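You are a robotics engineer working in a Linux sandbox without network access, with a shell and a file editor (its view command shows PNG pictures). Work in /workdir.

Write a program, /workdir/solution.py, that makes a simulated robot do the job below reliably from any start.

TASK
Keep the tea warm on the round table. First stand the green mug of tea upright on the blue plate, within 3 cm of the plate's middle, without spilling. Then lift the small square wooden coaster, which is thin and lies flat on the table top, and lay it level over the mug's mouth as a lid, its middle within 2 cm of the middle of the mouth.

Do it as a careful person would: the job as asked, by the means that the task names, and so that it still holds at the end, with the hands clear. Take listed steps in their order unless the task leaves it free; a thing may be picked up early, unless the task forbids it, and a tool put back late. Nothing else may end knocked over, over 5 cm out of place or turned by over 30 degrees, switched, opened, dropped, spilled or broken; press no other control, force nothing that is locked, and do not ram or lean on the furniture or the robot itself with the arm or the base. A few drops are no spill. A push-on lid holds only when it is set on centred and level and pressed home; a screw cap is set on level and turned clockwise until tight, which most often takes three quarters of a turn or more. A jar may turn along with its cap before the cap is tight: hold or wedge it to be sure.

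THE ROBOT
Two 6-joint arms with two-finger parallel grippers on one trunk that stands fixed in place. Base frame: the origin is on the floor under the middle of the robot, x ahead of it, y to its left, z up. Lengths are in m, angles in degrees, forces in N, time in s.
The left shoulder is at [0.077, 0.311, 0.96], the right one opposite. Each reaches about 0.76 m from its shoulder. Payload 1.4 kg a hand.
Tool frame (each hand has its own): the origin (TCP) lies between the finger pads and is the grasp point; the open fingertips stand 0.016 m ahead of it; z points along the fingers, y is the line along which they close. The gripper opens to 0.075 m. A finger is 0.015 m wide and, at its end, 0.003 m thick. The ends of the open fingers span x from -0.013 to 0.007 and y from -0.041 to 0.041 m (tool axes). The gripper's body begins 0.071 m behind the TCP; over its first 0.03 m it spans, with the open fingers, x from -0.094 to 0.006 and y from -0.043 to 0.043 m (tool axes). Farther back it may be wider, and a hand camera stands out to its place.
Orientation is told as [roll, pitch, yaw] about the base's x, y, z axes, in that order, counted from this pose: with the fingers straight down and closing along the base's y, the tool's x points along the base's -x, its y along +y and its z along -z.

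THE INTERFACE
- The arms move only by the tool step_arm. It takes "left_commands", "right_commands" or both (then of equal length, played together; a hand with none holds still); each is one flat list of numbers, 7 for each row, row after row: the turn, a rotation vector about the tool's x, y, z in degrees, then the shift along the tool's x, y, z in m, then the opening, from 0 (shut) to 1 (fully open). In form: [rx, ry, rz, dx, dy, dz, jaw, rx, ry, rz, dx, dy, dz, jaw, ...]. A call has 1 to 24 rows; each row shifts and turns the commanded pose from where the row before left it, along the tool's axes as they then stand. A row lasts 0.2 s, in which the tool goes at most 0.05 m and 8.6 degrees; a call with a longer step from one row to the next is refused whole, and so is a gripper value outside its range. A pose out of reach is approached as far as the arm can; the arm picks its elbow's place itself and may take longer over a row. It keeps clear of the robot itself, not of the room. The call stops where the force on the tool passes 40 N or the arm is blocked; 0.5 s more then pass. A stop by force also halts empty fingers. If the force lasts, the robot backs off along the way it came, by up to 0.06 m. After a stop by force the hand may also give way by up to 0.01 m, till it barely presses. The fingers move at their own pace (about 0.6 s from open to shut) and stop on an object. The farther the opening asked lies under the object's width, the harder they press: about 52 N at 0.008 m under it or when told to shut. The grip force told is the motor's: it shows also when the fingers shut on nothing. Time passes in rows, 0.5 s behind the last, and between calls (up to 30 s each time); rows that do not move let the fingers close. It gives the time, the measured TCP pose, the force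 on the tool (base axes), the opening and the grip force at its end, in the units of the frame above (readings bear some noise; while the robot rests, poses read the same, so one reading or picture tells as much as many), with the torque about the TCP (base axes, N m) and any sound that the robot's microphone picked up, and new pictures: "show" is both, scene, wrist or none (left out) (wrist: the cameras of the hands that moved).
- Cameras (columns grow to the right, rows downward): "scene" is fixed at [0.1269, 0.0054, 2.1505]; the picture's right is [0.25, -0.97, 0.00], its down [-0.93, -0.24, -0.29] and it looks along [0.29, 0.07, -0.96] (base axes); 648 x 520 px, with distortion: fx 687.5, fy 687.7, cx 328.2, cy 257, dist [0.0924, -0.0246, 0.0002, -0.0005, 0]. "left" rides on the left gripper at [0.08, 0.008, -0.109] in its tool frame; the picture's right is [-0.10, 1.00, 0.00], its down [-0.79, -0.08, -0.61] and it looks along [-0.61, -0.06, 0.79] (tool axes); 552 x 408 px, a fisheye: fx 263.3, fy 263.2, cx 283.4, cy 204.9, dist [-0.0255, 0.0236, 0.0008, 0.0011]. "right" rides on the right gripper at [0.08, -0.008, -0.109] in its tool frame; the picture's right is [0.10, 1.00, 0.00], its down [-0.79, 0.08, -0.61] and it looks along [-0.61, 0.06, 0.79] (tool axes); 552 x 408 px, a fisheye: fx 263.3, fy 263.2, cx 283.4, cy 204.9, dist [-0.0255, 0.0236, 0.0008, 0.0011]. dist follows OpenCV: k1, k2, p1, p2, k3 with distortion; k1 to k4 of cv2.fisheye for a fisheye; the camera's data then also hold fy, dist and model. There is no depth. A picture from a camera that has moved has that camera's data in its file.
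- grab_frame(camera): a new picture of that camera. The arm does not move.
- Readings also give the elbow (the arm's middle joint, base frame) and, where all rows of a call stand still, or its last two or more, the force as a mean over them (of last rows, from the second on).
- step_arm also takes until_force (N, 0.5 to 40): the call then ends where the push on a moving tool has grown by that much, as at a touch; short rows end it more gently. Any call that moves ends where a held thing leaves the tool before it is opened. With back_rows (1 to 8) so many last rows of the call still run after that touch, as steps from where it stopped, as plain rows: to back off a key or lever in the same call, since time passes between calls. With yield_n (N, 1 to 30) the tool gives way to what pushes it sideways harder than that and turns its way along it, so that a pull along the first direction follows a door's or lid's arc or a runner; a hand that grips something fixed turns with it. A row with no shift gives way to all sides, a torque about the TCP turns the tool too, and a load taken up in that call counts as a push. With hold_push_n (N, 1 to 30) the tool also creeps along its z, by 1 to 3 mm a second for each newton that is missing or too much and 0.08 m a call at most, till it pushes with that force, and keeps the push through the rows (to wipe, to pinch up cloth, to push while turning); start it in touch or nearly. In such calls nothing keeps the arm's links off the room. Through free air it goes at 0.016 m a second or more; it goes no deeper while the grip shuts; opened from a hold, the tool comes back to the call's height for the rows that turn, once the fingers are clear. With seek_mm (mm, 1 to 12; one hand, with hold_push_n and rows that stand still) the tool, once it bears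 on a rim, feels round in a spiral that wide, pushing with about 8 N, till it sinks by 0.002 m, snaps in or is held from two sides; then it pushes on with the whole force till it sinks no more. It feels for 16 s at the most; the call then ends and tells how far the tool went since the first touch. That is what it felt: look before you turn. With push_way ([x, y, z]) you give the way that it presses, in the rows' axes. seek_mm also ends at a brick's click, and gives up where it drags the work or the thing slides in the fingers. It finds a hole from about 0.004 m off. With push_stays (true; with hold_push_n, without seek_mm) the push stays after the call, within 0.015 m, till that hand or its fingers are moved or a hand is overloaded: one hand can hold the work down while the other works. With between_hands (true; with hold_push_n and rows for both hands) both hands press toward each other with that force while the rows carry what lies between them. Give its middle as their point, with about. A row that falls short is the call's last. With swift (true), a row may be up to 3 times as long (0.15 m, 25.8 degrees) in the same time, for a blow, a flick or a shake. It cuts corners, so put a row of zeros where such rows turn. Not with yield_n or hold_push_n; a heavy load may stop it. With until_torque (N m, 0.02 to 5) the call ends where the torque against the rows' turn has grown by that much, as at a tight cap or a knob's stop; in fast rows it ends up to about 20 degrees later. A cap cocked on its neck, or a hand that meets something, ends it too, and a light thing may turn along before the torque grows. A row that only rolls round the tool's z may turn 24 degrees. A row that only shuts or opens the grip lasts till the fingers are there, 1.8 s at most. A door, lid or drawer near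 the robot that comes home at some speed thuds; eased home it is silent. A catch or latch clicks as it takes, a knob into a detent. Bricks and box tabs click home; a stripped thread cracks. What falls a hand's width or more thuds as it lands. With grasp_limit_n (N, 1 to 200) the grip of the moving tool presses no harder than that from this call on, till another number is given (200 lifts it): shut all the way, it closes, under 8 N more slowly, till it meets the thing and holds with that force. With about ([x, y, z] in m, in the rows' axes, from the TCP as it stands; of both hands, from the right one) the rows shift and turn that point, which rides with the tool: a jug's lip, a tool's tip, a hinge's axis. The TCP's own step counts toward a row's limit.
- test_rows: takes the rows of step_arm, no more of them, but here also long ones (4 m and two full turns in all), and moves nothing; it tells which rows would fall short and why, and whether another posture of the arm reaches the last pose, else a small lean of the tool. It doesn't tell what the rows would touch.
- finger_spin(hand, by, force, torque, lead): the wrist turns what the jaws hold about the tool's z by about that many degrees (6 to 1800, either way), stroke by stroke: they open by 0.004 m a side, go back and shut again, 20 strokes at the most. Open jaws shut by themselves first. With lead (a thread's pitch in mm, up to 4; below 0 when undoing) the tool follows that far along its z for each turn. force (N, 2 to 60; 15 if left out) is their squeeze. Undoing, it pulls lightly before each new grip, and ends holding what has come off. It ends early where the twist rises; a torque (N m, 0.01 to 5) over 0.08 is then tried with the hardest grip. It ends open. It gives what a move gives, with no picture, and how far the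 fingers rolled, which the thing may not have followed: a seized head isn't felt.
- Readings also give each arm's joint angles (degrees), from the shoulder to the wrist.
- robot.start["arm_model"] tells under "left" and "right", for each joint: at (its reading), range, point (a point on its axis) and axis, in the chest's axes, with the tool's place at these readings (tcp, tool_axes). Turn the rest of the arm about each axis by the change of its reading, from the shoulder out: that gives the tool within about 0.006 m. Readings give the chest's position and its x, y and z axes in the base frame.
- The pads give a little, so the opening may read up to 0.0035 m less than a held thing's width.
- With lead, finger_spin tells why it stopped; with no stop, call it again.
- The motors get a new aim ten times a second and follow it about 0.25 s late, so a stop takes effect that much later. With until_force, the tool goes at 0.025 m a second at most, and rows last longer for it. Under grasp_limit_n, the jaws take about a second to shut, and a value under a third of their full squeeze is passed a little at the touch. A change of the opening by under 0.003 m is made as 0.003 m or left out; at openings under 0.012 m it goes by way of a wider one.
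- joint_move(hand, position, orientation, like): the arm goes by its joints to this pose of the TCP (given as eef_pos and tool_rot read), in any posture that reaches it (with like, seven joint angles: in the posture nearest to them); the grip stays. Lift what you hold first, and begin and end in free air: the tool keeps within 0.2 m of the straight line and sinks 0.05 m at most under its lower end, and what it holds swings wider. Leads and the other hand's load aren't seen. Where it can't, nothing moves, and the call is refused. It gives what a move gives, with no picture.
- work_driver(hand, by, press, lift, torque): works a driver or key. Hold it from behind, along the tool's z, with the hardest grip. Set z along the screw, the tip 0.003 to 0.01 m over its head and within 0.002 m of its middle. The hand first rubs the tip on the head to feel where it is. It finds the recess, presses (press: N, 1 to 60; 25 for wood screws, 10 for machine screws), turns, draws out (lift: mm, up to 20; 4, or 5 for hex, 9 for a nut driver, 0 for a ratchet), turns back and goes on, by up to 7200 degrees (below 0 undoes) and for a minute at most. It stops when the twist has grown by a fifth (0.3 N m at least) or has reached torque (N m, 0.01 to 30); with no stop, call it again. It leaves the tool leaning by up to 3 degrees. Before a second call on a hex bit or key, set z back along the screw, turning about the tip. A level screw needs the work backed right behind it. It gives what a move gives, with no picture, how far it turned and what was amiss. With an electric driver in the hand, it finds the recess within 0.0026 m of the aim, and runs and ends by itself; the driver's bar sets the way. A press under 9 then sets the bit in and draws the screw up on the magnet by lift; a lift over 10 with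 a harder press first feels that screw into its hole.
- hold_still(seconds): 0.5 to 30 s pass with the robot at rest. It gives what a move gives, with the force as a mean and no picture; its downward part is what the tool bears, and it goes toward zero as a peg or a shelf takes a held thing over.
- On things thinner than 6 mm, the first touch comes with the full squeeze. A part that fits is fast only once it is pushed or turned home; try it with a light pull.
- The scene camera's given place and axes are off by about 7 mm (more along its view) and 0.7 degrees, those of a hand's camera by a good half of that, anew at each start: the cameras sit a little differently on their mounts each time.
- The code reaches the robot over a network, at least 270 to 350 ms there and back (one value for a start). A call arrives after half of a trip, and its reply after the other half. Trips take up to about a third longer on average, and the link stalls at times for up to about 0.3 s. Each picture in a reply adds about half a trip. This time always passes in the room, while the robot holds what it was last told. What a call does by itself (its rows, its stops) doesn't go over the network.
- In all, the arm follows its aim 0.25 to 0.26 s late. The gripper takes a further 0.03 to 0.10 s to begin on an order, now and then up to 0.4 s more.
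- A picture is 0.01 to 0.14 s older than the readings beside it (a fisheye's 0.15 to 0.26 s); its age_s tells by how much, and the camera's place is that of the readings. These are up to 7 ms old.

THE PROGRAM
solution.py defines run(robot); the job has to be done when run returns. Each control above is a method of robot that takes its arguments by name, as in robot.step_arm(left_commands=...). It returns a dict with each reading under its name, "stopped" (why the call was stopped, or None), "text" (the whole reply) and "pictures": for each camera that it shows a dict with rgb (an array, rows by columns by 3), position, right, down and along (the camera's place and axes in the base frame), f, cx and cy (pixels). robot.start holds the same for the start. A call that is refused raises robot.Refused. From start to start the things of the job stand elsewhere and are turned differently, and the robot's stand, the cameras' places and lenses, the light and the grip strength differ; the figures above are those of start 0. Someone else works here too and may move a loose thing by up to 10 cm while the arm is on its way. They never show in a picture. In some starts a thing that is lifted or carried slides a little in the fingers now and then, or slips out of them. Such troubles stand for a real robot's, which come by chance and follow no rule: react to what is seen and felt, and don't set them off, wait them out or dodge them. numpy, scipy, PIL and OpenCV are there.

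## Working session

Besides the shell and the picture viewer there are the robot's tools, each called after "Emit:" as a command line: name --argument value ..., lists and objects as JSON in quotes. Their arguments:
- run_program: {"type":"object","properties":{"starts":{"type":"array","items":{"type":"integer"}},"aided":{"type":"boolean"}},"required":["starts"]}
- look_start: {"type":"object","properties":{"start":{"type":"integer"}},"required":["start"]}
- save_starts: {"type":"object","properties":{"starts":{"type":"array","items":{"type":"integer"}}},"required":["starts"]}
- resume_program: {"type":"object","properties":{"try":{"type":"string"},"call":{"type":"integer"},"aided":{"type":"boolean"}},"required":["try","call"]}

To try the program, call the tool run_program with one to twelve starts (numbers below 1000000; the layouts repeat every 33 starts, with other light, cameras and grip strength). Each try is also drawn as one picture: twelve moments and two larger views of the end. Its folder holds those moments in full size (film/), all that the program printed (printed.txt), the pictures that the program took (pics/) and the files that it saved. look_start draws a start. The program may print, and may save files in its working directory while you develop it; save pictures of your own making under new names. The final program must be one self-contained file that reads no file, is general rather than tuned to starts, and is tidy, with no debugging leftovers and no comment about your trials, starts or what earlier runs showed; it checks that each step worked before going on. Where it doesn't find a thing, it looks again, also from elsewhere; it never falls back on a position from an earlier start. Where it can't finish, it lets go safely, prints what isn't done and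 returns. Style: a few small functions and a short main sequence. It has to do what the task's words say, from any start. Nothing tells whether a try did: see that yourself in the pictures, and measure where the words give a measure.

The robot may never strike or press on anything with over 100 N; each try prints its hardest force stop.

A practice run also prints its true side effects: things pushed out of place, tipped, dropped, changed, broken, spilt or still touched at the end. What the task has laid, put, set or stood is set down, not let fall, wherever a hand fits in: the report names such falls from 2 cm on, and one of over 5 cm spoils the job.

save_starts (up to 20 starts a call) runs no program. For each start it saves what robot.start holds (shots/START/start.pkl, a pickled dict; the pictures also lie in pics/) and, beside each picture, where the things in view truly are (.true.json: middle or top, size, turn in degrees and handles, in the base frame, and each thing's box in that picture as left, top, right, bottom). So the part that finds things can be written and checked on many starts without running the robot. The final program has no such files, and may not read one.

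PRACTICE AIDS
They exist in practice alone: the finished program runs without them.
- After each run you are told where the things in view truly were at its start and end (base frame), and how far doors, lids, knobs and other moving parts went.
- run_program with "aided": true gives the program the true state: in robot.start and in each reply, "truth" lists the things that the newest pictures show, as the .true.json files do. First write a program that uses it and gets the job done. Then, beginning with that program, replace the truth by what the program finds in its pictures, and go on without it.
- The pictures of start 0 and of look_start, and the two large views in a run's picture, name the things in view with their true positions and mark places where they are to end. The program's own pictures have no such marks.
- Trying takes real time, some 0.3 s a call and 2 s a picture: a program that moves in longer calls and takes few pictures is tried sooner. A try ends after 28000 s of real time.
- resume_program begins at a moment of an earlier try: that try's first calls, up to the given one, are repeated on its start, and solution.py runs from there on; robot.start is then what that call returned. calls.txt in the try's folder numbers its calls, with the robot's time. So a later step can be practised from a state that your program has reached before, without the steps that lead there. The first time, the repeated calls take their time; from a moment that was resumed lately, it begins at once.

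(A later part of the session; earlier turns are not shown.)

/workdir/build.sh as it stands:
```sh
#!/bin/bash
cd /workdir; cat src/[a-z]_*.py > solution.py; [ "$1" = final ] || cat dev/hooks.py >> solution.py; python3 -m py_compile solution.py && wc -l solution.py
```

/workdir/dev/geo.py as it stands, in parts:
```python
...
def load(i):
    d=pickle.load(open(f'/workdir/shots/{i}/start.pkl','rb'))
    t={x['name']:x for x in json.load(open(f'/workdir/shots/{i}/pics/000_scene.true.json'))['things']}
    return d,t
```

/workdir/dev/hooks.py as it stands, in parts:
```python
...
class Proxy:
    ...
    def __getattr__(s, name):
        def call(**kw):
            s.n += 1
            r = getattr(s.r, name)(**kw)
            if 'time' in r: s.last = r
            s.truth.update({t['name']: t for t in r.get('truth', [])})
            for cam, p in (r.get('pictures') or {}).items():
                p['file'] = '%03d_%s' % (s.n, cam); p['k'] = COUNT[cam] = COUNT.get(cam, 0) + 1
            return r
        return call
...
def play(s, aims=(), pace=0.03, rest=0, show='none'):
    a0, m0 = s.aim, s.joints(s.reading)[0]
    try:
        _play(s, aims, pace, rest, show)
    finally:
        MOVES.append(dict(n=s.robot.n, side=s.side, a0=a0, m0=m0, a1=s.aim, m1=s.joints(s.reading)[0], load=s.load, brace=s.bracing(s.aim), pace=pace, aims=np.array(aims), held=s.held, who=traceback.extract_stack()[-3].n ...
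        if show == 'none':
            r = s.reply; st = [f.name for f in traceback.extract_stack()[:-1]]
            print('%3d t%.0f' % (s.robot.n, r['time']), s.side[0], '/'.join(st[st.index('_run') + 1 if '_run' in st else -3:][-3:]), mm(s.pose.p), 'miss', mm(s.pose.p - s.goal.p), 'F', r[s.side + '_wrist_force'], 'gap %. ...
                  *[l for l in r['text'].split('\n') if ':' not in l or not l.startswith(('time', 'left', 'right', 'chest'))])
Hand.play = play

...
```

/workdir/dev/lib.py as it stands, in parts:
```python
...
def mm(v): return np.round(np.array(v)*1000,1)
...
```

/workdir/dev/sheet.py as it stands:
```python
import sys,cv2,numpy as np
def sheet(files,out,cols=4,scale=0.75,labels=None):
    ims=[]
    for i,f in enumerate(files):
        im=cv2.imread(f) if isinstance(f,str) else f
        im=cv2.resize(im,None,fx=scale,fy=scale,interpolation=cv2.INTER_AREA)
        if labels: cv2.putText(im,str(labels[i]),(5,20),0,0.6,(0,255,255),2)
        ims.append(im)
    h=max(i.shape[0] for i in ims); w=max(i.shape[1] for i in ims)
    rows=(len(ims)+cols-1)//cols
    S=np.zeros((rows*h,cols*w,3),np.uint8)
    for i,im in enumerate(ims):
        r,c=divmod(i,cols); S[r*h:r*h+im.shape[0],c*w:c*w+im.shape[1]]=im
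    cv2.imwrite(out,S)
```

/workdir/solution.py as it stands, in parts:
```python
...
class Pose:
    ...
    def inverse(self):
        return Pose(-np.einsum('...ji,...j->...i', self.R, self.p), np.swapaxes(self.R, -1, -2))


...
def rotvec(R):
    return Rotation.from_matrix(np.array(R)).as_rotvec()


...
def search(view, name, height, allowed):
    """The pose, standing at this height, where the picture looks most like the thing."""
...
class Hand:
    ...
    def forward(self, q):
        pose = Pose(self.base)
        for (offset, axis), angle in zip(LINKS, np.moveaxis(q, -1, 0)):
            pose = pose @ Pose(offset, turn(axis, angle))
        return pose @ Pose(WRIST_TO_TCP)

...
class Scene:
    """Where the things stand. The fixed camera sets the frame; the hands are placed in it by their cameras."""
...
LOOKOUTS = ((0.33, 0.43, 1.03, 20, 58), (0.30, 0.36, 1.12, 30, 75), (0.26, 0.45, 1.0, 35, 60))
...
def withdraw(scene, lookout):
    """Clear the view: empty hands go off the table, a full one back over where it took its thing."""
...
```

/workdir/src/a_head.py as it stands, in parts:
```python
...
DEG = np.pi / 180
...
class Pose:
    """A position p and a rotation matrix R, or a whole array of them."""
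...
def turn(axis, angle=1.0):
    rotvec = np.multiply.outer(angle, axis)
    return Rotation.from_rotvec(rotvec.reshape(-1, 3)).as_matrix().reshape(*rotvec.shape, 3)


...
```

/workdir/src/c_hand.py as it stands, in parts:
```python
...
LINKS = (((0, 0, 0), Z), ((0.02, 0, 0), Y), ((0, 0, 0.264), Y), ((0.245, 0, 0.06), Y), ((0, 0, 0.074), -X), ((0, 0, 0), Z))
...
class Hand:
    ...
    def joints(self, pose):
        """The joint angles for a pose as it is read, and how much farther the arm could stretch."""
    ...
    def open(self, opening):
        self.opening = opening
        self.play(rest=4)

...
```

```bash
cd /workdir && cut -c1-260 runs/008_*/printed.txt | tail -90; ls runs/008_start2; cat dev/lib.py dev/ov.py
```

```text
  1 t3 l withdraw/travel/drive [ 328  429 1028] miss [-2 -1 -2] F [1.5, 1.1, 0.6] gap 0.0750 trim [0. 0. 0. 0. 0. 0.] 
  2 t6 r withdraw/travel/drive [ 330 -431 1029] miss [ 1 -1 -1] F [1.3, -1.0, 0.8] gap 0.0750 trim [0. 0. 0. 0. 0. 0.] 
SURVEY {'table': ([1018, 16, 780], 0), 'plate': ([583, -18, 780], 0), 'mug': ([631, 211, 780], -90), 'coaster': ([633, -227, 780], 6)} inset 134 t296/0.88 p88/1.00 m30/0.98 c49/0.84
TRUTH {'green mug': ([0.625, 0.204, 0.826], -90.0, 0), 'waffle plate': ([0.577, -0.009, 0.786], 129.0, None), 'wooden coaster': ([0.627, -0.217, 0.783], 97.0, 0)}
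  4 t10 l take_mug/travel/drive [604 247 971] miss [-1 -1  1] F [-4.3, 0.7, 0.2] gap 0.0400 trim [0. 0. 0. 0. 0. 0.] 
   look 005_left mug err [ 12  -5 -11] [ 1.1  3.1 -0.8] chg [ 12  -5 -11] miss [11 -6 -9] [ 1.   3.1 -1.2] t137/0.69 p50/1.02 m94/0.81 c21/1.00|t136/0.69 p50/1.02 m96/0.83 c21/1.00  
  6 t14 l steer/move/drive [634 245 907] miss [-1 -1  0] F [-7.5, 1.2, -1.0] gap 0.0400 trim [0. 0. 0. 0. 0. 0.] 
   look 007_left mug err [ 12  -8 -10] [ 1.2  3.3 -0.9] chg [ 0 -2  0] miss [ 0 -3  1] [ 0.2  0.1 -0.4] t118/0.83 p40/1.00 m77/0.62 c8/0.92|t118/0.83 p40/1.00 m77/0.62 c8/0.92  
  8 t17 l steer/move/drive [634 246 861] miss [ 0  0 -1] F [-0.4, -1.3, 0.3] gap 0.0400 trim [ 0.1  0.1 -0.1  0.1  0.  -0.1] 
   look 009_left mug err [ 12  -7 -11] [ 1.1  3.2 -0.4] chg [ 0  0 -1] miss [-1  1 -2] [-0.   0.1  0.6] t106/0.83 p36/1.00 m66/0.82 c1/0.24|t107/0.83 p36/1.00 m67/0.83 c1/0.25  
 10 t20 l take_mug/pinch/open [634 246 862] miss [ 0  0 -1] F [-0.9, -0.1, 2.5] gap 0.0088 trim [ 0.1 -0.  -0.  -0.1  0.  -0.1] 
 11 t22 l take_mug/pinch/relax [635 246 862] miss [0 0 0] F [2.3, -0.3, 0.2] gap 0.0088 trim [0. 0. 0. 0. 0. 0.] 
 12 t23 l bear/move/drive [635 246 864] miss [ 1 -1  2] F [-3.0, -0.4, -3.8] gap 0.0088 trim [0. 0. 0. 0. 0. 0.] 
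 13 t26 l steer/move/drive [632 246 893] miss [ -3   0 -10] F [2.2, -0.5, -7.0] gap 0.0087 trim [0. 0. 0. 0. 0. 0.] 
   look 014_left plate err [ 10  -6 -13] [ 1.3  3.6 -0.7] chg [-2  1 -2] miss [ -4   1 -11] [ 0.3  1.4 -0.2] t120/0.83 p40/1.00 c9/1.01|t120/0.82 p40/1.00 c9/0.99|m67/0.90|m67/0.90 held [622 211 810] tilt [-0.1 -1.2] grip [ 61 -37  52] 
 15 t28 l steer/move/drive [639 250 906] miss [0 1 7] F [-12.2, 0.1, -5.1] gap 0.0087 trim [ 0.1 -0.4 -0.4  0.2 -0.1  0.1] 
   look 016_left plate err [ 10  -8 -12] [ 1.3  3.5 -0.7] chg [ 0 -1  1] miss [-1 -1  5] [ 0.3 -0.2 -0.1] t125/0.85 p38/1.00 c7/0.94|t125/0.85 p38/1.00 c7/0.94|m68/0.91|m68/0.91 held [630 211 825] tilt [-0.1 -0.4] grip [ 61 -37  52] 
 17 t34 l steer/move/drive [599  17 894] miss [ 0  0 -1] F [-7.7, 3.3, -5.4] gap 0.0086 trim [ 0.1  0.  -0.4  0.  -0.2 -0.1] 
   look 018_left plate err [ 12   1 -12] [ 3.   2.8 -0.9] chg [ 2  9 -1] miss [ 3  8 -1] [ 1.7 -0.4 -0.2] t75/0.74 p43/0.88 c28/0.71|t75/0.74 p43/0.88 c28/0.71|m68/0.90|m68/0.90 held [586  -7 814] tilt [ 0.1 -2.1] grip [ 61 -37  51] 
 19 t37 l steer/move/drive [598  18 892] miss [ 0  1 -2] F [4.6, -1.3, -4.0] gap 0.0086 trim [ 0.  -0.2 -0.  -0.2 -0.1  0. ] 
   look 020_left plate err [ 12   2 -14] [ 3.1  2.8 -0.9] chg [ 0  1 -1] miss [ 0  1 -4] [0.4 0.3 0. ] t74/0.75 p47/0.89 c28/0.76|t75/0.75 p47/0.89 c28/0.74|m68/0.90|m68/0.90 held [582 -17 812] tilt [ 0.3 -0.4] grip [ 61 -37  51] 
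 21 t39 l steer/move/drive [596  19 875] miss [-2  1 -1] F [-2.8, 1.0, -2.1] gap 0.0086 trim [ 0.  -0.3  0.  -0.4 -0.2 -0. ] 
   look 022_left plate err [ 13   2 -12] [ 3.1  2.7 -0.9] chg [0 0 1] miss [-2  1  0] [ 0.1  0.3 -0. ] t69/0.69 p48/0.89 c30/0.81|t70/0.70 p48/0.89 c30/0.81|m67/0.91|m68/0.91 held [581 -17 798] tilt [ 0.  -0.1] grip [ 61 -37  52] 
 23 t42 l set_down/move/drive [599  18 869] miss [ 2 -1  4] F [2.3, -1.4, -0.8] gap 0.0086 trim [-0.  -0.1 -0.4 -0.3 -0.1 -0.1] 
 24 t44 l bear/move/drive [597  18 868] miss [1 0 3] F [-5.4, 3.5, -1.0] gap 0.0086 trim [-0.  -0.1 -0.4 -0.3 -0.1 -0.1] 
   look 025_left plate err [ 13   1 -11] [ 2.9  2.5 -0.9] chg [ 1 -1  1] miss [ 2 -1  4] [-0.3 -0.7  0.1] t63/0.65 p49/0.88 c31/0.84|t63/0.65 p49/0.89 c32/0.85|m68/0.89|m68/0.89 held [584 -19 790] tilt [-0.8  0.4] grip [ 61 -37  52] 
 26 t47 l set_down/let_go/relax [599  18 869] miss [1 1 0] F [2.6, -1.2, -0.7] gap 0.0086 trim [0. 0. 0. 0. 0. 0.] 
 27 t49 l set_down/let_go/open [600  18 870] miss [2 0 1] F [2.3, -1.1, -0.2] gap 0.0396 trim [0. 0. 0. 0. 0. 0.] 
 28 t51 l let_go/move/drive [598  18 928] miss [ 0  0 -1] F [4.0, -2.1, -1.0] gap 0.0396 trim [0. 0. 0. 0. 0. 0.] 
 29 t55 l withdraw/travel/drive [ 330  430 1028] miss [ 0  0 -2] F [1.3, 1.0, 0.9] gap 0.0396 trim [0. 0. 0. 0. 0. 0.] 
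SURVEY {'table': ([1018, 16, 780], 0), 'plate': ([583, -19, 780], 0), 'mug': ([587, -21, 786], -105), 'coaster': ([633, -227, 780], 6)} inset 134 p88/1.00 m33/0.96 c47/0.82
TRUTH {'green mug': ([0.578, -0.028, 0.832], -104.0, 0), 'waffle plate': ([0.577, -0.009, 0.786], 129.0, None), 'wooden coaster': ([0.627, -0.217, 0.783], 97.0, 0)}
 31 t61 r slide_coaster/travel/drive [ 636 -224  884] miss [0 0 0] F [-13.6, -1.2, -2.2] gap 0.0000 trim [0. 0. 0. 0. 0. 0.] 
   look 032_right coaster err [  8 -10  -6] [-0.6  2.3 -0.8] chg [  8 -10  -6] miss [ 8 -9 -6] [-0.7  2.4 -0.6] t130/0.74 p40/0.98 m48/0.81 c62/0.89|t131/0.74 p40/0.98 m48/0.81 c63/0.91  
 33 t64 r steer/move/drive [ 635 -224  828] miss [-1  0  0] F [-1.2, -0.3, 1.3] gap 0.0000 trim [0. 0. 0. 0. 0. 0.] 
   look 034_right coaster err [  7 -13  -6] [-0.6  2.3 -1. ] chg [ 0 -3  1] miss [-2 -3  0] [-0.2  0.1 -0.1] t110/0.73 p34/0.97 m31/0.73 c73/0.90|t109/0.72 p34/0.97 m31/0.73 c73/0.90  
 35 t67 r slide_coaster/move/drive [ 636 -223  805] miss [0 1 1] F [2.2, 0.5, 1.8] gap 0.0000 trim [-0.   0.1 -0.2 -0.   0.1  0.1] 
 36 t68 r bear/move/drive [ 636 -225  802] miss [ 0 -1 -1] F [-2.0, -0.7, 4.7] gap 0.0000 trim [-0.   0.1 -0.2 -0.   0.1  0.1] 
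 37 t70 r slide_coaster/move/drive [ 581 -218  803] miss [ 4 -2  0] F [6.9, 0.3, 0.7] gap 0.0000 trim [-0.   0.1 -0.2 -0.   0.1  0.1] 
   look 038_right table err [ 10 -11  -7] [-0.7  2.  -1.6] chg [ 3  1 -2] miss [ 7 -1 -2] [ 0.  -1.1 -0.6] t89/0.57 p36/0.87 m59/0.79 c32/0.46|t87/0.56 p36/0.87 m58/0.76 c32/0.45  inset 89.6
 39 t74 r slide_coaster/move/drive [ 519 -209  801] miss [ 2 -3 -2] F [5.7, -0.6, 1.6] gap 0.0000 trim [-0.   0.1 -0.2 -0.   0.1  0.1] 
   look 040_right table err [  8 -20  -4] [-0.9  2.2  0.2] chg [-2 -8  3] miss [ -1 -11   0] [-0.5 -0.   1.6] t94/0.49 p58/0.96 m34/0.57 c62/0.87|t104/0.54 p58/0.97 m33/0.55 c62/0.87  inset 34.8
 41 t77 r slide_coaster/move/drive [ 509 -206  804] miss [ 6 -8  0] F [6.2, -0.4, 1.8] gap 0.0000 trim [-0.   0.1 -0.2 -0.   0.1  0.1] 
   look 042_right table err [  8 -22  -4] [-1.2  2.1  0.2] chg [ 0 -2  0] miss [  6 -11   0] [-1.2 -1.1 -0.7] t98/0.52 p58/0.97 m33/0.57 c56/0.78|t100/0.53 p58/0.97 m33/0.57 c56/0.78  inset 32.9
 43 t80 r slide_coaster/move/drive [ 501 -201  804] miss [ 6 -6  0] F [5.7, 0.3, 1.7] gap 0.0000 trim [-0.   0.1 -0.2 -0.   0.1  0.1] 
   look 044_right table err [  8 -22  -4] [-1.2  2.1  0.2] chg [0 0 0] miss [ 6 -6  0] [-0.8 -1.2 -0.7] t100/0.53 p57/1.00 m33/0.59 c59/0.84|t100/0.52 p57/1.00 m33/0.59 c59/0.84  inset 29.1
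 45 t82 r slide_coaster/move/drive [ 497 -202  804] miss [ 6 -4  0] F [3.1, -0.4, 1.2] gap 0.0000 trim [-0.   0.1 -0.2 -0.   0.1  0.1] 
   look 046_right table err [  8 -21  -4] [-1.2  2.  -0. ] chg [0 1 0] miss [ 6 -3  0] [-0.5 -1.2 -0.7] t100/0.51 p56/1.01 m32/0.58 c60/0.85|t101/0.52 p56/1.01 m32/0.58 c60/0.85  inset 26.2
 47 t85 r slide_coaster/let_go/relax [ 498 -202  805] miss [ 1 -1  1] F [-4.1, -1.4, 2.2] gap 0.0000 trim [0. 0. 0. 0. 0. 0.] 
 48 t88 r let_go/move/drive [ 497 -201  864] miss [ 0 -1  0] F [0.3, -0.7, -3.6] gap 0.0000 trim [0. 0. 0. 0. 0. 0.] 
 49 t91 r withdraw/travel/drive [ 330 -431 1028] miss [ 0 -1 -2] F [0.5, 1.8, -0.6] gap 0.0000 trim [0. 0. 0. 0. 0. 0.] 
SURVEY {'table': ([1018, 16, 780], 0), 'plate': ([583, -19, 780], 0), 'mug': ([587, -21, 786], -105), 'coaster': ([500, -199, 780], 6)} inset 28 p88/1.00 m33/0.96 c45/0.76
TRUTH {'green mug': ([0.578, -0.028, 0.832], -104.0, 0), 'waffle plate': ([0.577, -0.009, 0.786], 129.0, None), 'wooden coaster': ([0.494, -0.19, 0.783], 97.0, 0)}
 52 t100 l take_coaster/travel/drive [ 416 -242  884] miss [-2 -1  1] F [-1.3, 5.4, 2.6] gap 0.0396 trim [0. 0. 0. 0. 0. 0.] 
   look 053_left coaster err [ 15  -7 -18] [ 5.   0.7 -0.5] chg [ 2 -8 -7] miss [  0 -10  -6] [ 2.4 -1.7 -0.1] t36/0.34 p0/0.00 m11/0.97 c47/0.71|t46/0.44 p0/0.77 m2/0.16 c50/0.77  
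 54 t103 l steer/move/drive [ 414 -242  855] miss [0 0 0] F [-0.4, -0.8, 1.1] gap 0.0396 trim [0. 0. 0. 0. 0. 0.] 
Setback: a pose is out of reach
 55 t104 l withdraw/let_go/relax [ 414 -242  854] miss [0 0 0] F [-0.8, -1.4, 0.8] gap 0.0396 trim [0. 0. 0. 0. 0. 0.] 
 56 t105 l withdraw/let_go/open [ 414 -242  854] miss [0 0 0] F [0.2, -1.3, 0.7] gap 0.0396 trim [0. 0. 0. 0. 0. 0.] 
 57 t106 l let_go/move/drive [ 414 -242  854] miss [0 0 0] F [-0.9, -1.1, 0.0] gap 0.0396 trim [0. 0. 0. 0. 0. 0.] 
Setback: a pose is out of reach
 59 t115 l withdraw/travel/drive [ 331  434 1029] miss [ 1  4 -1] F [1.6, 0.9, 0.5] gap 0.0396 trim [0. 0. 0. 0. 0. 0.] 
SURVEY {'table': ([1018, 16, 780], 0), 'plate': ([583, -19, 780], 0), 'mug': ([587, -21, 786], -105), 'coaster': ([500, -199, 780], 6)} inset 28 p88/1.00 m33/0.96 c45/0.76
TRUTH {'green mug': ([0.578, -0.028, 0.832], -104.0, 0), 'waffle plate': ([0.577, -0.009, 0.786], 129.0, None), 'wooden coaster': ([0.494, -0.19, 0.783], 97.0, 0)}
 62 t124 l take_coaster/travel/drive [ 420 -239  884] miss [3 1 1] F [-2.7, 6.7, 4.6] gap 0.0396 trim [0. 0. 0. 0. 0. 0.] 
   look 063_left coaster err [ 15  -6 -18] [ 5.1  0.7 -0.5] chg [0 1 0] miss [3 1 1] [ 0.1  0.2 -0.1] t52/0.51 p0/0.42 m3/0.19 c65/0.91|t52/0.51 p0/0.11 m3/0.19 c65/0.91  
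 64 t127 l steer/move/drive [ 418 -239  832] miss [ 1  1 -1] F [-0.8, 0.7, 1.1] gap 0.0396 trim [0. 0. 0. 0. 0. 0.] 
   look 065_left coaster err [ 15  -6 -18] [ 5.1  0.7 -0.5] chg [0 0 0] miss [ 2  1 -1] [ 0.1  0.2 -0.1] t6/0.13 p8/1.11 m16/0.44 c26/0.83|t5/0.12 p8/0.87 m23/0.63 c26/0.84  
Setback: the left hand doesn't see the table where it was
 66 t130 l withdraw/let_go/relax [ 419 -236  829] miss [ 1  3 -3] F [1.4, -4.3, -3.7] gap 0.0396 trim [0. 0. 0. 0. 0. 0.] 
 67 t132 l withdraw/let_go/open [ 419 -236  828] miss [ 1  3 -4] F [0.2, -2.5, -1.6] gap 0.0396 trim [0. 0. 0. 0. 0. 0.] 
 68 t133 l let_go/move/drive [ 418 -235  825] miss [0 0 0] F [0.8, -1.5, -1.2] gap 0.0396 trim [0. 0. 0. 0. 0. 0.] 
Setback: a pose is out of reach
 70 t141 l withdraw/travel/drive [ 327  433 1027] miss [-3  3 -3] F [0.3, -2.0, -1.9] gap 0.0396 trim [0. 0. 0. 0. 0. 0.] 
SURVEY {'table': ([1018, 16, 780], 0), 'plate': ([583, -19, 780], 0), 'mug': ([587, -21, 786], -105), 'coaster': ([500, -199, 780], 6)} inset 28 p88/1.00 m32/0.96 c45/0.76
TRUTH {'green mug': ([0.578, -0.028, 0.832], -104.0, 0), 'waffle plate': ([0.577, -0.009, 0.786], 129.0, None), 'wooden coaster': ([0.494, -0.19, 0.783], 97.0, 0)}
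 73 t150 l take_coaster/travel/drive [ 412 -241  892] miss [-5 -1  9] F [-2.9, 7.5, 3.1] gap 0.0396 trim [0. 0. 0. 0. 0. 0.] 
   look 074_left coaster err [ 15  -4 -17] [ 4.4  0.7 -1.3] chg [0 3 1] miss [-5  2 10] [-1.1 -0.2 -0.6] t50/0.47 p5/0.95 m17/0.93 c67/0.95|t55/0.51 p5/0.96 m19/1.00 c66/0.94  
 75 t153 l steer/move/drive [ 414 -241  866] miss [0 0 0] F [-1.4, 3.8, 2.4] gap 0.0396 trim [0. 0. 0. 0. 0. 0.] 
Setback: a pose is out of reach
cpu 6 s
calls.txt
film
film.png
log.pkl
moves.pkl
pics
printed.txt
solution.py
import sys,time,pickle,glob,os; sys.path.insert(0,'/workdir/dev')
from sheet import sheet
exec(''.join(open(f).read() for f in sorted(glob.glob('/workdir/src/[a-z]_*.py'))))
np.set_printoptions(precision=1,suppress=True,linewidth=220)
def mm(v): return np.round(np.array(v)*1000,1)
def rundir(n): return glob.glob('/workdir/runs/%03d_*'%int(n))[0]
def logs(n): return pickle.load(open(rundir(n)+'/log.pkl','rb'))
import json,functools
@functools.lru_cache(None)
def picindex(n,cam):
    return sorted(glob.glob('%s/pics/*_%s.png'%(rundir(n),cam)))
def picfile(n,f):
    cam=f['lens']['file'].split('_')[1]
    if 'k' in f['lens']: return picindex(n,cam)[f['lens']['k']]
    names=sorted({g['lens']['file'] for g in logs(n) if g['lens']['file'].endswith(cam)})
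    return picindex(n,cam)[1+names.index(f['lens']['file'])]
def mkview(n,f,mask=True):
    rgb=cv2.imread(picfile(n,f))[...,::-1]
    v=View({**f['lens'],'rgb':rgb}); v.pose=Pose(*f['cam'])
    if mask: v.clear=np.float32(np.unpackbits(f['clear'])[:v.clear.size].reshape(v.clear.shape))
    return v
def poses_of(d): return {k:Pose(*p) for k,p in d.items()}
def draw(v,poses,im=None,S=2,colour=None):
    if im is None:
        im=np.float32(v.lens['rgb'][...,::-1]); im[v.clear<0.5]=im[v.clear<0.5]*0.75+[30,0,20]
        im=cv2.resize(np.uint8(im),None,fx=S,fy=S,interpolation=cv2.INTER_CUBIC)
    keep=v.pose; v.pose=poses.get('camera',v.pose)
    for name,p in poses.items():
        if name=='camera': continue
        pts,pull,miss,w,sh=match(v,name,p,3)
        for px,m,ww,s in zip(v.pixels(pts),miss,w,sh):
            if s>0 and np.all(abs(px)<2000):
                cv2.circle(im,tuple(np.int32((px+0.5)*S-0.5)),1,colour or ((0,255,0) if ww>0.5*s and abs(m)<1.5 else (0,0,255)),-1)
    v.pose=keep
    return im
import sys; sys.path.insert(0,'/workdir/dev')
from lib import *
n=sys.argv[1]; L=logs(n); ims=[]; labs=[]
for want in sys.argv[2:]:
    fs=[f for f in L if int(f['lens']['file'][:3])==int(want)]
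    if not fs: print('no',want); continue
    groups={}
    for f in fs: groups.setdefault(tuple(f['doubts']),[]).append(f)
    im=None
    for g in groups.values():
        f=max(g,key=lambda f:sum(np.sqrt(p) for p,_ in f['sup'].values())); v=mkview(n,f)
        im=draw(v,poses_of(f['out']),im)
    ims.append(im if 'scene' in f['lens']['file'] else im[::-1,::-1].copy()); labs.append(f['lens']['file'])
sheet(ims,'/workdir/dev/a.png',int(os.environ.get('C',3)),float(os.environ.get('S',0.62)),labs)
```

```bash
cd /workdir && tail -60 runs/008_start2/calls.txt | cut -c1-300; ls runs/008_start2/pics | tail -40; ls dev old
```

```text
16 29.6 s step_arm
17 34.0 s step_arm
18 35.3 s step_arm
19 36.6 s step_arm
20 37.9 s step_arm
21 39.4 s step_arm
22 40.7 s step_arm
23 42.4 s step_arm
24 44.1 s step_arm
25 45.4 s step_arm
26 46.7 s step_arm
27 48.6 s step_arm
28 50.6 s step_arm
29 55.4 s step_arm
30 55.8 s grab_frame
31 60.6 s step_arm
32 61.8 s step_arm
33 63.8 s step_arm
34 65.1 s step_arm
35 66.8 s step_arm
36 68.3 s step_arm
37 70.4 s step_arm
38 71.7 s step_arm
39 74.1 s step_arm
40 75.4 s step_arm
41 77.0 s step_arm
42 78.2 s step_arm
43 79.8 s step_arm
44 81.1 s step_arm
45 82.4 s step_arm
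46 83.7 s step_arm
47 85.4 s step_arm
48 87.5 s step_arm
49 90.8 s step_arm
50 91.2 s grab_frame
51 97.5 s step_arm
52 99.6 s step_arm
53 100.9 s step_arm
54 102.7 s step_arm
55 103.8 s step_arm
56 105.4 s step_arm
57 106.5 s step_arm
58 112.1 s step_arm
59 114.6 s step_arm
60 115.0 s grab_frame
61 121.5 s step_arm
62 124.0 s step_arm
63 125.3 s step_arm
64 127.2 s step_arm
65 128.5 s step_arm
66 129.8 s step_arm
67 131.5 s step_arm
68 132.6 s step_arm
69 138.2 s step_arm
70 140.8 s step_arm
71 141.3 s grab_frame
72 147.6 s step_arm
73 150.1 s step_arm
74 151.3 s step_arm
75 153.0 s step_arm
021_left.json
021_left.png
024_left.json
024_left.png
026_left.json
026_left.png
029_left.json
029_left.png
032_left.json
032_left.png
039_scene.json
039_scene.png
041_right.json
041_right.png
044_right.json
044_right.png
049_right.json
049_right.png
052_right.json
052_right.png
054_right.json
054_right.png
057_right.json
057_right.png
059_right.json
059_right.png
065_scene.json
065_scene.png
069_left.json
069_left.png
078_scene.json
078_scene.png
082_left.json
082_left.png
084_left.json
084_left.png
092_scene.json
092_scene.png
096_left.json
096_left.png
dev:
a.png
base.py
e1.py
e2.py
geo.py
hooks.py
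ims.pkl
kin.py
lib.py
ov.py
s0.png
s1.png
s2.png
sheet.py
show.py
t1.py
t10.py
t11.py
t12.py
t2.py
t3.py
t4.py
t5.py
t6.py
t7.py
t8.py
t9.py
tab.pkl
vis.py

old:
a_head.py
b_vision.py
```

```bash
cd /workdir && python3 - <<'E'
import re
s=open('dev/hooks.py').read()
s=s.replace("""            if 'time' in r: s.last = r
""","""            if 'time' in r: s.last = r
            for l in r.get('text', '').split('\\n'):
                if 'out of reach' in l: print('      !!', s.n, l[:400])
""")
s=s.replace("""r['stopped'] or '',
                  *[l for l in r['text'].split('\\n') if ':' not in l or not l.startswith(('time', 'left', 'right', 'chest'))])""","""r['stopped'] or '', 'q', s.joints(s.reading)[0] / DEG,
                  *[l for l in r['text'].split('\\n') if ':' not in l or not l.startswith(('time', 'left', 'right', 'chest'))])""")
open('dev/hooks.py','w').write(s)
E
./build.sh; python3 - <<'E'
import pickle,numpy as np
np.set_printoptions(precision=1,suppress=True,linewidth=200)
M=pickle.load(open('/workdir/runs/008_start2/moves.pkl','rb'))
for m in M:
    if m['n']>=51: print(m['n'],m['who'],np.degrees(m['m1']),np.degrees(m['aims'][-1]) if len(m['aims']) else '')
E
```

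```text
995 solution.py
52 travel [-70.3  70.4 -13.6  26.2  69.1 -86.2] [-70.2  71.3 -14.5  25.4  69.3 -86. ]
53 look [-70.3  70.4 -13.6  26.2  69.1 -86.1] 
54 move [-70.3  70.7 -10.8  28.4  69.1 -92.7] [-70.   75.5 -13.8  25.6  68.9 -92.9]
55 let_go [-70.3  70.7 -10.8  28.4  69.1 -92.7] [-70.3  70.7 -10.8  28.4  69.1 -92.7]
56 let_go [-70.3  70.7 -10.8  28.4  69.1 -92.7] 
57 move [-70.3  70.7 -10.8  28.4  69.1 -92.7] [-74.7  68.1  -5.1  24.6  73.6 -92.1]
59 travel [ 39.4  -3.6   4.3 163.8 -30.6  53.5] [ 39.3  -4.5   5.1 163.4 -31.1  53. ]
62 travel [-69.6  65.8  -8.2  30.5  68.2 -93.4] [-70.   66.7  -9.   29.5  68.6 -92.9]
63 look [-69.6  65.8  -8.2  30.5  68.2 -93.3] 
64 move [-69.8  74.6 -12.5  26.   68.3 -93.2] [-70.   75.4 -13.6  25.4  68.6 -92.9]
65 look [-69.7  74.6 -12.5  26.   68.3 -93.2] 
66 let_go [-69.5  74.6 -11.7  25.8  68.1 -93.8] [-69.7  74.6 -12.5  26.   68.3 -93.2]
67 let_go [-69.5  74.6 -11.7  25.8  68.1 -93.8] 
68 move [-69.7  74.6 -11.3  25.9  68.2 -93.8] [-74.1  72.   -6.6  21.9  72.8 -92.6]
70 travel [ 40.2  -4.8   6.  163.1 -31.5  53.6] [ 39.3  -4.5   5.1 163.4 -31.2  53. ]
73 travel [-70.6  65.1  -8.1  29.9  69.5 -92.6] [-70.   66.9  -9.4  29.6  68.7 -92.9]
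74 look [-70.6  65.1  -8.1  29.9  69.5 -92.6] 
75 move [-70.6  70.8 -12.2  27.4  70.  -91.4] [-70.3  76.2 -15.6  26.6  69.7 -92.2]
```

View /workdir/runs/008_start2/film.png

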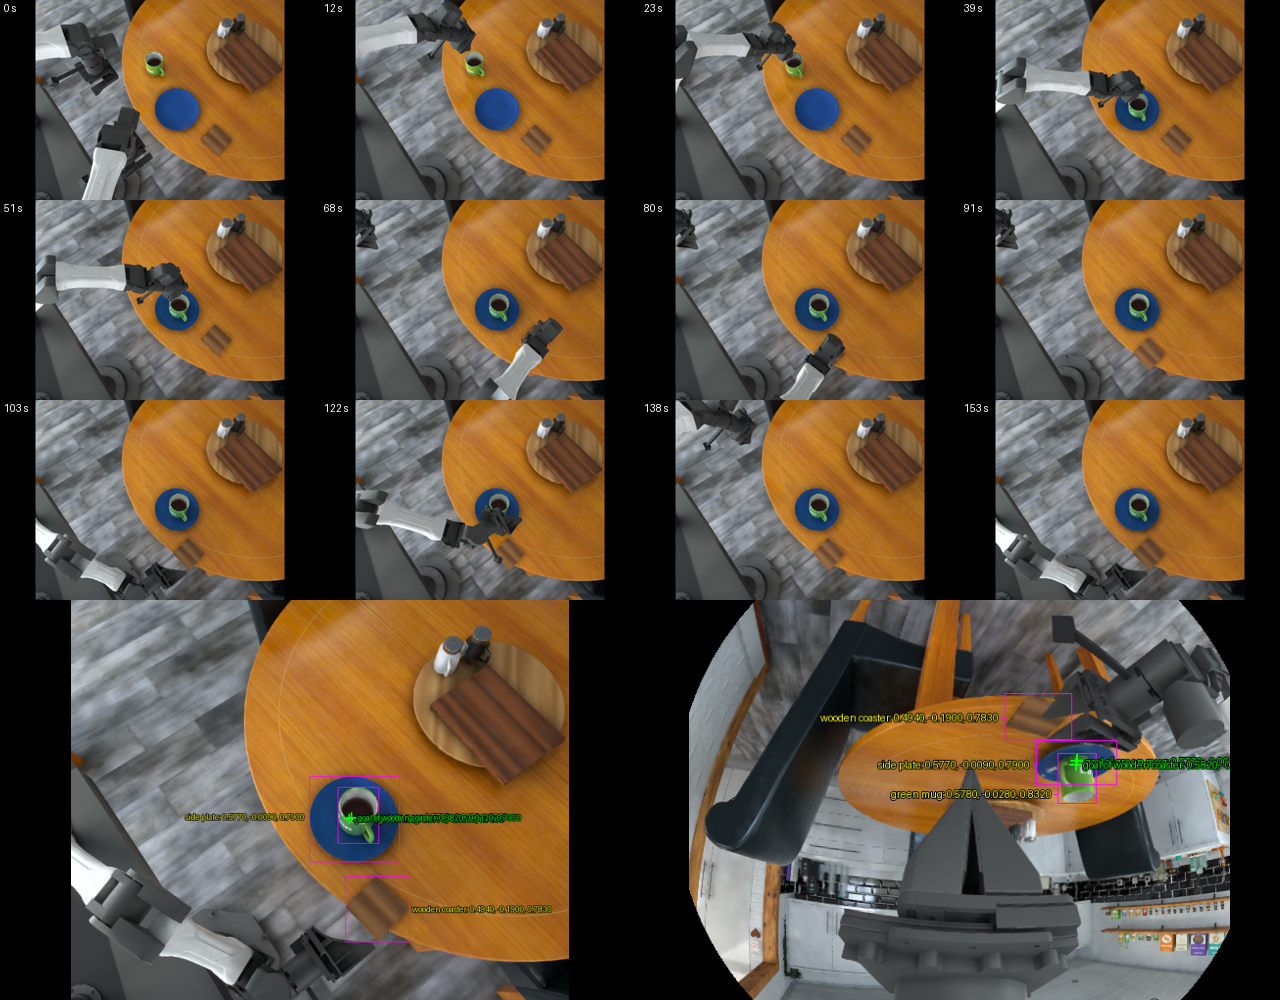

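```bash
cd /workdir && cat src/[a-z]_*.py > solution.py && cat >> solution.py <<'E'

def run(robot):
    np.set_printoptions(precision=1, suppress=True, linewidth=200)
    scene = Scene(robot)
    withdraw(scene, LOOKOUTS[0])
    for hand in scene.hands:
        s = hand.outward
        def test(qs):
            path = hand.forward(np.vstack([hand.aim, np.array(qs) * DEG * [s, 1, 1, 1, s, s]]))
            steps = path[:-1].inverse() @ path[1:]
            rows = np.hstack([rotvec(steps.R) / DEG, steps.p, np.full((len(qs), 1), 0.5)])
            try:
                r = robot.test_rows(**{hand.side + '_commands': rows.ravel().tolist()})
                return r['text']
            except robot.Refused as e:
                return 'refused %s' % e
        for sh, el, wr in ((75, -13, 26), (60, 0, 30), (50, 25, 20), (85, -30, 35), (40, 40, 20)):
            qs = [[0, 40, 0, 60, 0, 0]] + [[az, sh, el, wr, 60, -90] for az in range(-40, -92, -3)]
            print(hand.side, sh, el, wr, test(qs))
E
```

```text
(no output)
```

Emit:
run_program --starts '[2]' --aided true

```text
start 2: the program ran to its end; ended at 10 s after 12 calls; force stops 0; side effects: none; picture: runs/009_start2/film.png
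truly, at the start (base frame, m): green mug middle [0.625, 0.204, 0.826], turned -90.0 degrees; waffle plate top [0.577, -0.009, 0.786], turned 129.0 degrees; wooden coaster middle [0.627, -0.217, 0.783], turned 97.0 degrees; side plate middle [0.577, -0.009, 0.79], turned 129.0 degrees
truly, at the end (base frame, m): green mug middle [0.625, 0.204, 0.826], turned -90.0 degrees; waffle plate top [0.577, -0.009, 0.786], turned 129.0 degrees; wooden coaster middle [0.627, -0.217, 0.783], turned 97.0 degrees
left 75 -13 26 left hand would fall short: row 13, 14, 15, 16, 17, 18, 19 (row 13: the arm would meet the robot's body; short by 0.033 m and 3.0 degrees; no clear posture reaches the last pose from here)
left 60 0 30 left hand would fall short: row 17, 18, 19 (row 17: the arm would meet the robot's body; short by 0.027 m and 2.0 degrees; no clear posture reaches the last pose from here)
left 50 25 20 left hand would fall short: row 16, 17, 18, 19 (row 16: the arm would meet the robot's body; short by 0.005 m and 1.0 degrees; no clear posture reaches the last pose from here)
left 85 -30 35 left hand would fall short: row 13, 14, 15, 16, 17, 18, 19 (row 13: the arm would meet the robot's body; short by 0.02 m and 2.0 degrees; no clear posture reaches the last pose from here)
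left 40 40 20 left hand would fall short: row 17, 18, 19 (row 17: the arm would meet the robot's body; short by 0.02 m and 2.0 degrees; no clear posture reaches the last pose from here)
right 75 -13 26 right hand would fall short: row 13, 14, 15, 16, 17, 18, 19 (row 13: the arm would meet the robot's body; short by 0.033 m and 3.0 degrees; no clear posture reaches the last pose from here)
right 60 0 30 right hand would fall short: row 17, 18, 19 (row 17: the arm would meet the robot's body; short by 0.026 m and 2.0 degrees; no clear posture reaches the last pose from here)
right 50 25 20 right hand would fall short: row 16, 17, 18, 19 (row 16: the arm would meet the robot's body; short by 0.005 m and 1.0 degrees; no clear posture reaches the last pose from here)
right 85 -30 35 right hand would fall short: row 13, 14, 15, 16, 17, 18, 19 (row 13: the arm would meet the robot's body; short by 0.02 m and 2.0 degrees; no clear posture reaches the last pose from here)
right 40 40 20 right hand would fall short: row 17, 18, 19 (row 17: the arm would meet the robot's body; short by 0.023 m and 2.0 degrees; no clear posture reaches the last pose from here)
```

```bash
cd /workdir && cat src/[a-z]_*.py > solution.py && cat >> solution.py <<'E'

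def run(robot):
    import re
    np.set_printoptions(precision=1, suppress=True, linewidth=200)
    scene = Scene(robot)
    withdraw(scene, LOOKOUTS[0])
    hand = scene.hands[0]
    s = hand.outward
    def test(qs):
        path = hand.forward(np.vstack([hand.aim, np.array(qs) * DEG * [s, 1, 1, 1, s, s]]))
        steps = path[:-1].inverse() @ path[1:]
        rows = np.hstack([rotvec(steps.R) / DEG, steps.p, np.full((len(qs), 1), 0.5)])
        try:
            r = robot.test_rows(**{hand.side + '_commands': rows.ravel().tolist()})
            return r['text']
        except robot.Refused as e:
            return 'refused %s' % e
    for sh in (20, 35, 50, 60, 65, 70, 75, 85, 95):
        out = []
        for el in (-55, -30, -10, 10, 30, 50):
            wr = np.clip(90 + 0 - sh - el, 8, 170)
            azs = list(range(-40, -106, -3))
            qs = [[0, 40, 0, 60, 0, 0]] + [[az, sh, el, wr, 60, -90] for az in azs]
            t = test(qs)
            m = re.search(r'\(row (\d+): (.*?); short by ([\d.]+) m and ([\d.]+)', t)
            out.append('%6.1f %s' % (azs[max(int(m[1]) - 2, 0)] + float(m[4]), 'body' if 'body' in m[2] else m[2][-14:]) if m else t[:40])
        print(sh, out)
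E
```

```text
(no output)
```

Emit:
run_program --starts '[2]' --aided true

```text
start 2: the program ran to its end; ended at 26 s after 56 calls; force stops 0; side effects: none; picture: runs/010_start2/film.png
truly, at the start (base frame, m): green mug middle [0.625, 0.204, 0.826], turned -90.0 degrees; waffle plate top [0.577, -0.009, 0.786], turned 129.0 degrees; wooden coaster middle [0.627, -0.217, 0.783], turned 97.0 degrees; side plate middle [0.577, -0.009, 0.79], turned 129.0 degrees
truly, at the end (base frame, m): green mug middle [0.625, 0.204, 0.826], turned -90.0 degrees; waffle plate top [0.577, -0.009, 0.786], turned 129.0 degrees; wooden coaster middle [0.627, -0.217, 0.783], turned 97.0 degrees
20 [' -93.0 body', ' -78.0  the other arm', ' -81.0  the other arm', ' -84.0  the other arm', ' -95.0 body', ' -98.0 body']
35 [' -78.0  the other arm', ' -83.0  the other arm', ' -83.0  the other arm', ' -82.0  the other arm', ' -96.0 body', ' -98.0 body']
50 [' -80.0  the other arm', ' -84.0  the other arm', ' -83.0  the other arm', ' -80.0  the other arm', ' -67.0 body', ' -53.0 body']
60 [' -83.0  the other arm', ' -83.0  the other arm', ' -83.0  the other arm', ' -68.0 body', ' -61.0 body', ' -47.0 body']
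65 [' -83.0  the other arm', ' -81.0  the other arm', ' -83.0 body', ' -67.0 body', ' -59.0 body', ' -44.0 body']
70 [' -83.0  the other arm', ' -81.0  the other arm', ' -70.0 body', ' -66.0 body', ' -58.0 body', ' -41.0 body']
75 [' -81.0  the other arm', ' -75.0 body', ' -69.0 body', ' -65.0 body', ' -57.0 body', ' -28.0  the shoulder)']
85 [' -81.0  the other arm', ' -71.0 body', ' -69.0 body', ' -65.0 body', ' -57.0 body', ' -19.0  the shoulder)']
95 [' -73.0 body', ' -69.0 body', ' -67.0 body', ' -62.0 body', ' -15.0  the shoulder)', ' -16.0  the shoulder)']
```

```bash
cd /workdir && cat > dev/t13.py <<'E'
import sys; sys.path.insert(0,'/workdir/dev')
from lib import *
T={(20,-55):-93,(20,30):-95,(20,50):-98,(35,30):-96,(35,50):-98,(50,30):-67,(50,50):-53,(60,10):-68,(60,30):-61,(60,50):-47,(65,-10):-83,(65,10):-67,(65,30):-59,(65,50):-44,(70,-10):-70,(70,10):-66,(70,30):-58,(70,50):-41,(75,-30):-75,(75,-10):-69,(75,10):-65,(75,30):-57,(85,-30):-71,(85,-10):-69,(85,10):-65,(85,30):-57,(95,-55):-73,(95,-30):-69,(95,-10):-67,(95,10):-62}
for (sh,el),az in T.items():
    wr=np.clip(90-sh-el,8,170); q=np.array([az,sh,el,wr,60,-90])*DEG
    pose=Pose(np.array([0.06,0.3,0.96])); out=[]
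    for (o,a),ang in zip(LINKS,q):
        pose=pose@Pose(o,turn(a,ang)); out.append(mm(pose.p).astype(int))
    print(sh,el,az,*out[2:5])
E
python3 dev/t13.py; cat dev/t10.py
```

```text
20 -55 -93 [  54  189 1208] [  45   23 1397] [  41  -50 1397]
20 30 -95 [  50  190 1208] [  32  -12 1059] [  26  -86 1059]
20 50 -98 [  44  190 1208] [ 25  52 998] [ 14 -21 998]
35 30 -96 [  42  129 1176] [ 25 -27 979] [  17 -101  979]
35 50 -98 [  36  130 1176] [ 24  49 937] [ 14 -23 933]
50 30 -67 [ 146   95 1129] [186   1 898] [215 -66 898]
50 50 -53 [ 193  122 1129] [203 109 878] [246  53 855]
60 10 -68 [ 153   69 1092] [205 -60 882] [ 233 -129  882]
60 30 -61 [ 180   82 1092] [209  30 847] [245 -34 836]
60 50 -47 [ 229  118 1092] [210 138 841] [255  90 806]
65 -10 -83 [  91   42 1071] [ 114 -145  905] [ 123 -219  905]
65 10 -67 [ 161   61 1071] [208 -50 850] [ 237 -118  850]
65 30 -59 [ 193   77 1071] [213  44 822] [250 -17 805]
65 50 -44 [ 246  119 1071] [211 154 824] [255 110 783]
70 -10 -70 [ 151   48 1050] [ 211 -115  868] [ 236 -185  868]
70 10 -66 [ 169   55 1050] [210 -37 819] [ 240 -105  819]
70 30 -58 [ 202   72 1050] [210  58 798] [248  -1 775]
70 50 -41 [ 262  124 1050] [209 170 808] [253 132 762]
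75 -30 -75 [ 131   34 1028] [ 187 -174  897] [ 206 -245  897]
75 -10 -69 [ 158   43 1028] [ 215 -104  831] [ 241 -173  831]
75 10 -65 [ 176   50 1028] [210 -22 789] [241 -89 785]
75 30 -57 [ 209   69 1028] [206  73 776] [243  16 747]
85 -30 -71 [152  32 983] [ 213 -146  816] [ 238 -216  816]
85 -10 -69 [161  35 983] [204 -77 761] [ 231 -146  761]
85 10 -65 [179  43 983] [195   8 733] [226 -56 717]
85 30 -57 [214  62 983] [187 103 735] [221  51 695]
95 -55 -73 [142  29 937] [ 208 -187  825] [ 230 -257  825]
95 -30 -69 [161  35 937] [ 218 -111  740] [ 244 -180  740]
95 -10 -67 [170  39 937] [202 -35 698] [ 231 -103  694]
95 10 -62 [192  50 937] [190  54 684] [222  -5 655]
import sys,time,pickle; sys.path.insert(0,'dev')
from geo import load
exec(''.join(open('src/'+f).read() for f in ('a_head.py','b_vision.py','c_hand.py','d_scene.py','e_plan.py')))
np.set_printoptions(precision=3,suppress=True,linewidth=200)
tab=pickle.load(open('dev/tab.pkl','rb'))
class R: pass
def att(p):
    z=p.R[:,2]; return np.round([bearing(z)/DEG,-np.arcsin(z[2])/DEG,np.arctan2(p.R[2,1],-p.R[2,0])/DEG]).astype(int)
def mk(i):
    r=R(); r.start,T=load(i); s=Scene(r); co=T['wooden coaster']
    s.things={'table':Pose(np.r_[tab[i][:2],TABLE_TOP]),'plate':Pose(np.r_[T['waffle plate']['top'][:2],TABLE_TOP]),
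      'mug':Pose(np.r_[np.array(T['green mug']['centre'][:2])+[0,0.018],TABLE_TOP],turn(Z,-90*DEG)),'coaster':Pose(np.r_[co['centre'][:2],TABLE_TOP],turn(Z,co['yaw']*DEG))}
    return s
if __name__=='__main__':
  for i in map(int,sys.argv[1:]) if sys.argv[1:] else range(33):
    s=mk(i); t0=time.time(); out=f'{i:2d} '
    try:
        for k in range(3):
            h,p=plan_mug(s); h.grip=p.inverse()@s['mug']; d=plan_mug_place(s,h); q=d@h.grip.inverse()
            out+=f"{h.side[0]}{att(p)[:2]}>{att(q)[0]} {s.comfort(h,p,ignore=['mug']):.1f}/{s.comfort(h,q,ignore=['mug','handle']):.1f} "
            s.things['mug']=d
            if span(d.p-s['plate'].p)<0.01: break
        e=plan_edge(s); h,p=plan_press(s,e)
        out+=f"| edge {e[:2]} m{s.inset(e)*1000:.0f} d{span(e-s['coaster'].p):.2f} {h.side[0]}{att(p)} {h.ease(p):.1f}"
        s.things['coaster']=Pose(e,s['coaster'].R); h,p=plan_pinch(s); g=p.inverse()@s['coaster']; c=lid_comfort(s,h,g); q=over(s['mug'].p+Z*MUG_HEIGHT,lid_grip(g))[c.argmax()]
        out+=f" | {h.side[0]}{att(p)} {s.comfort(h,p):.1f} > {att(q)[0]} {c.max():.1f} q{np.round(h.joints(q)[0][3:5]/DEG)}"
    except Exception as e: out+=repr(e)
    print(out,'%.1fs'%(time.time()-t0))
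```

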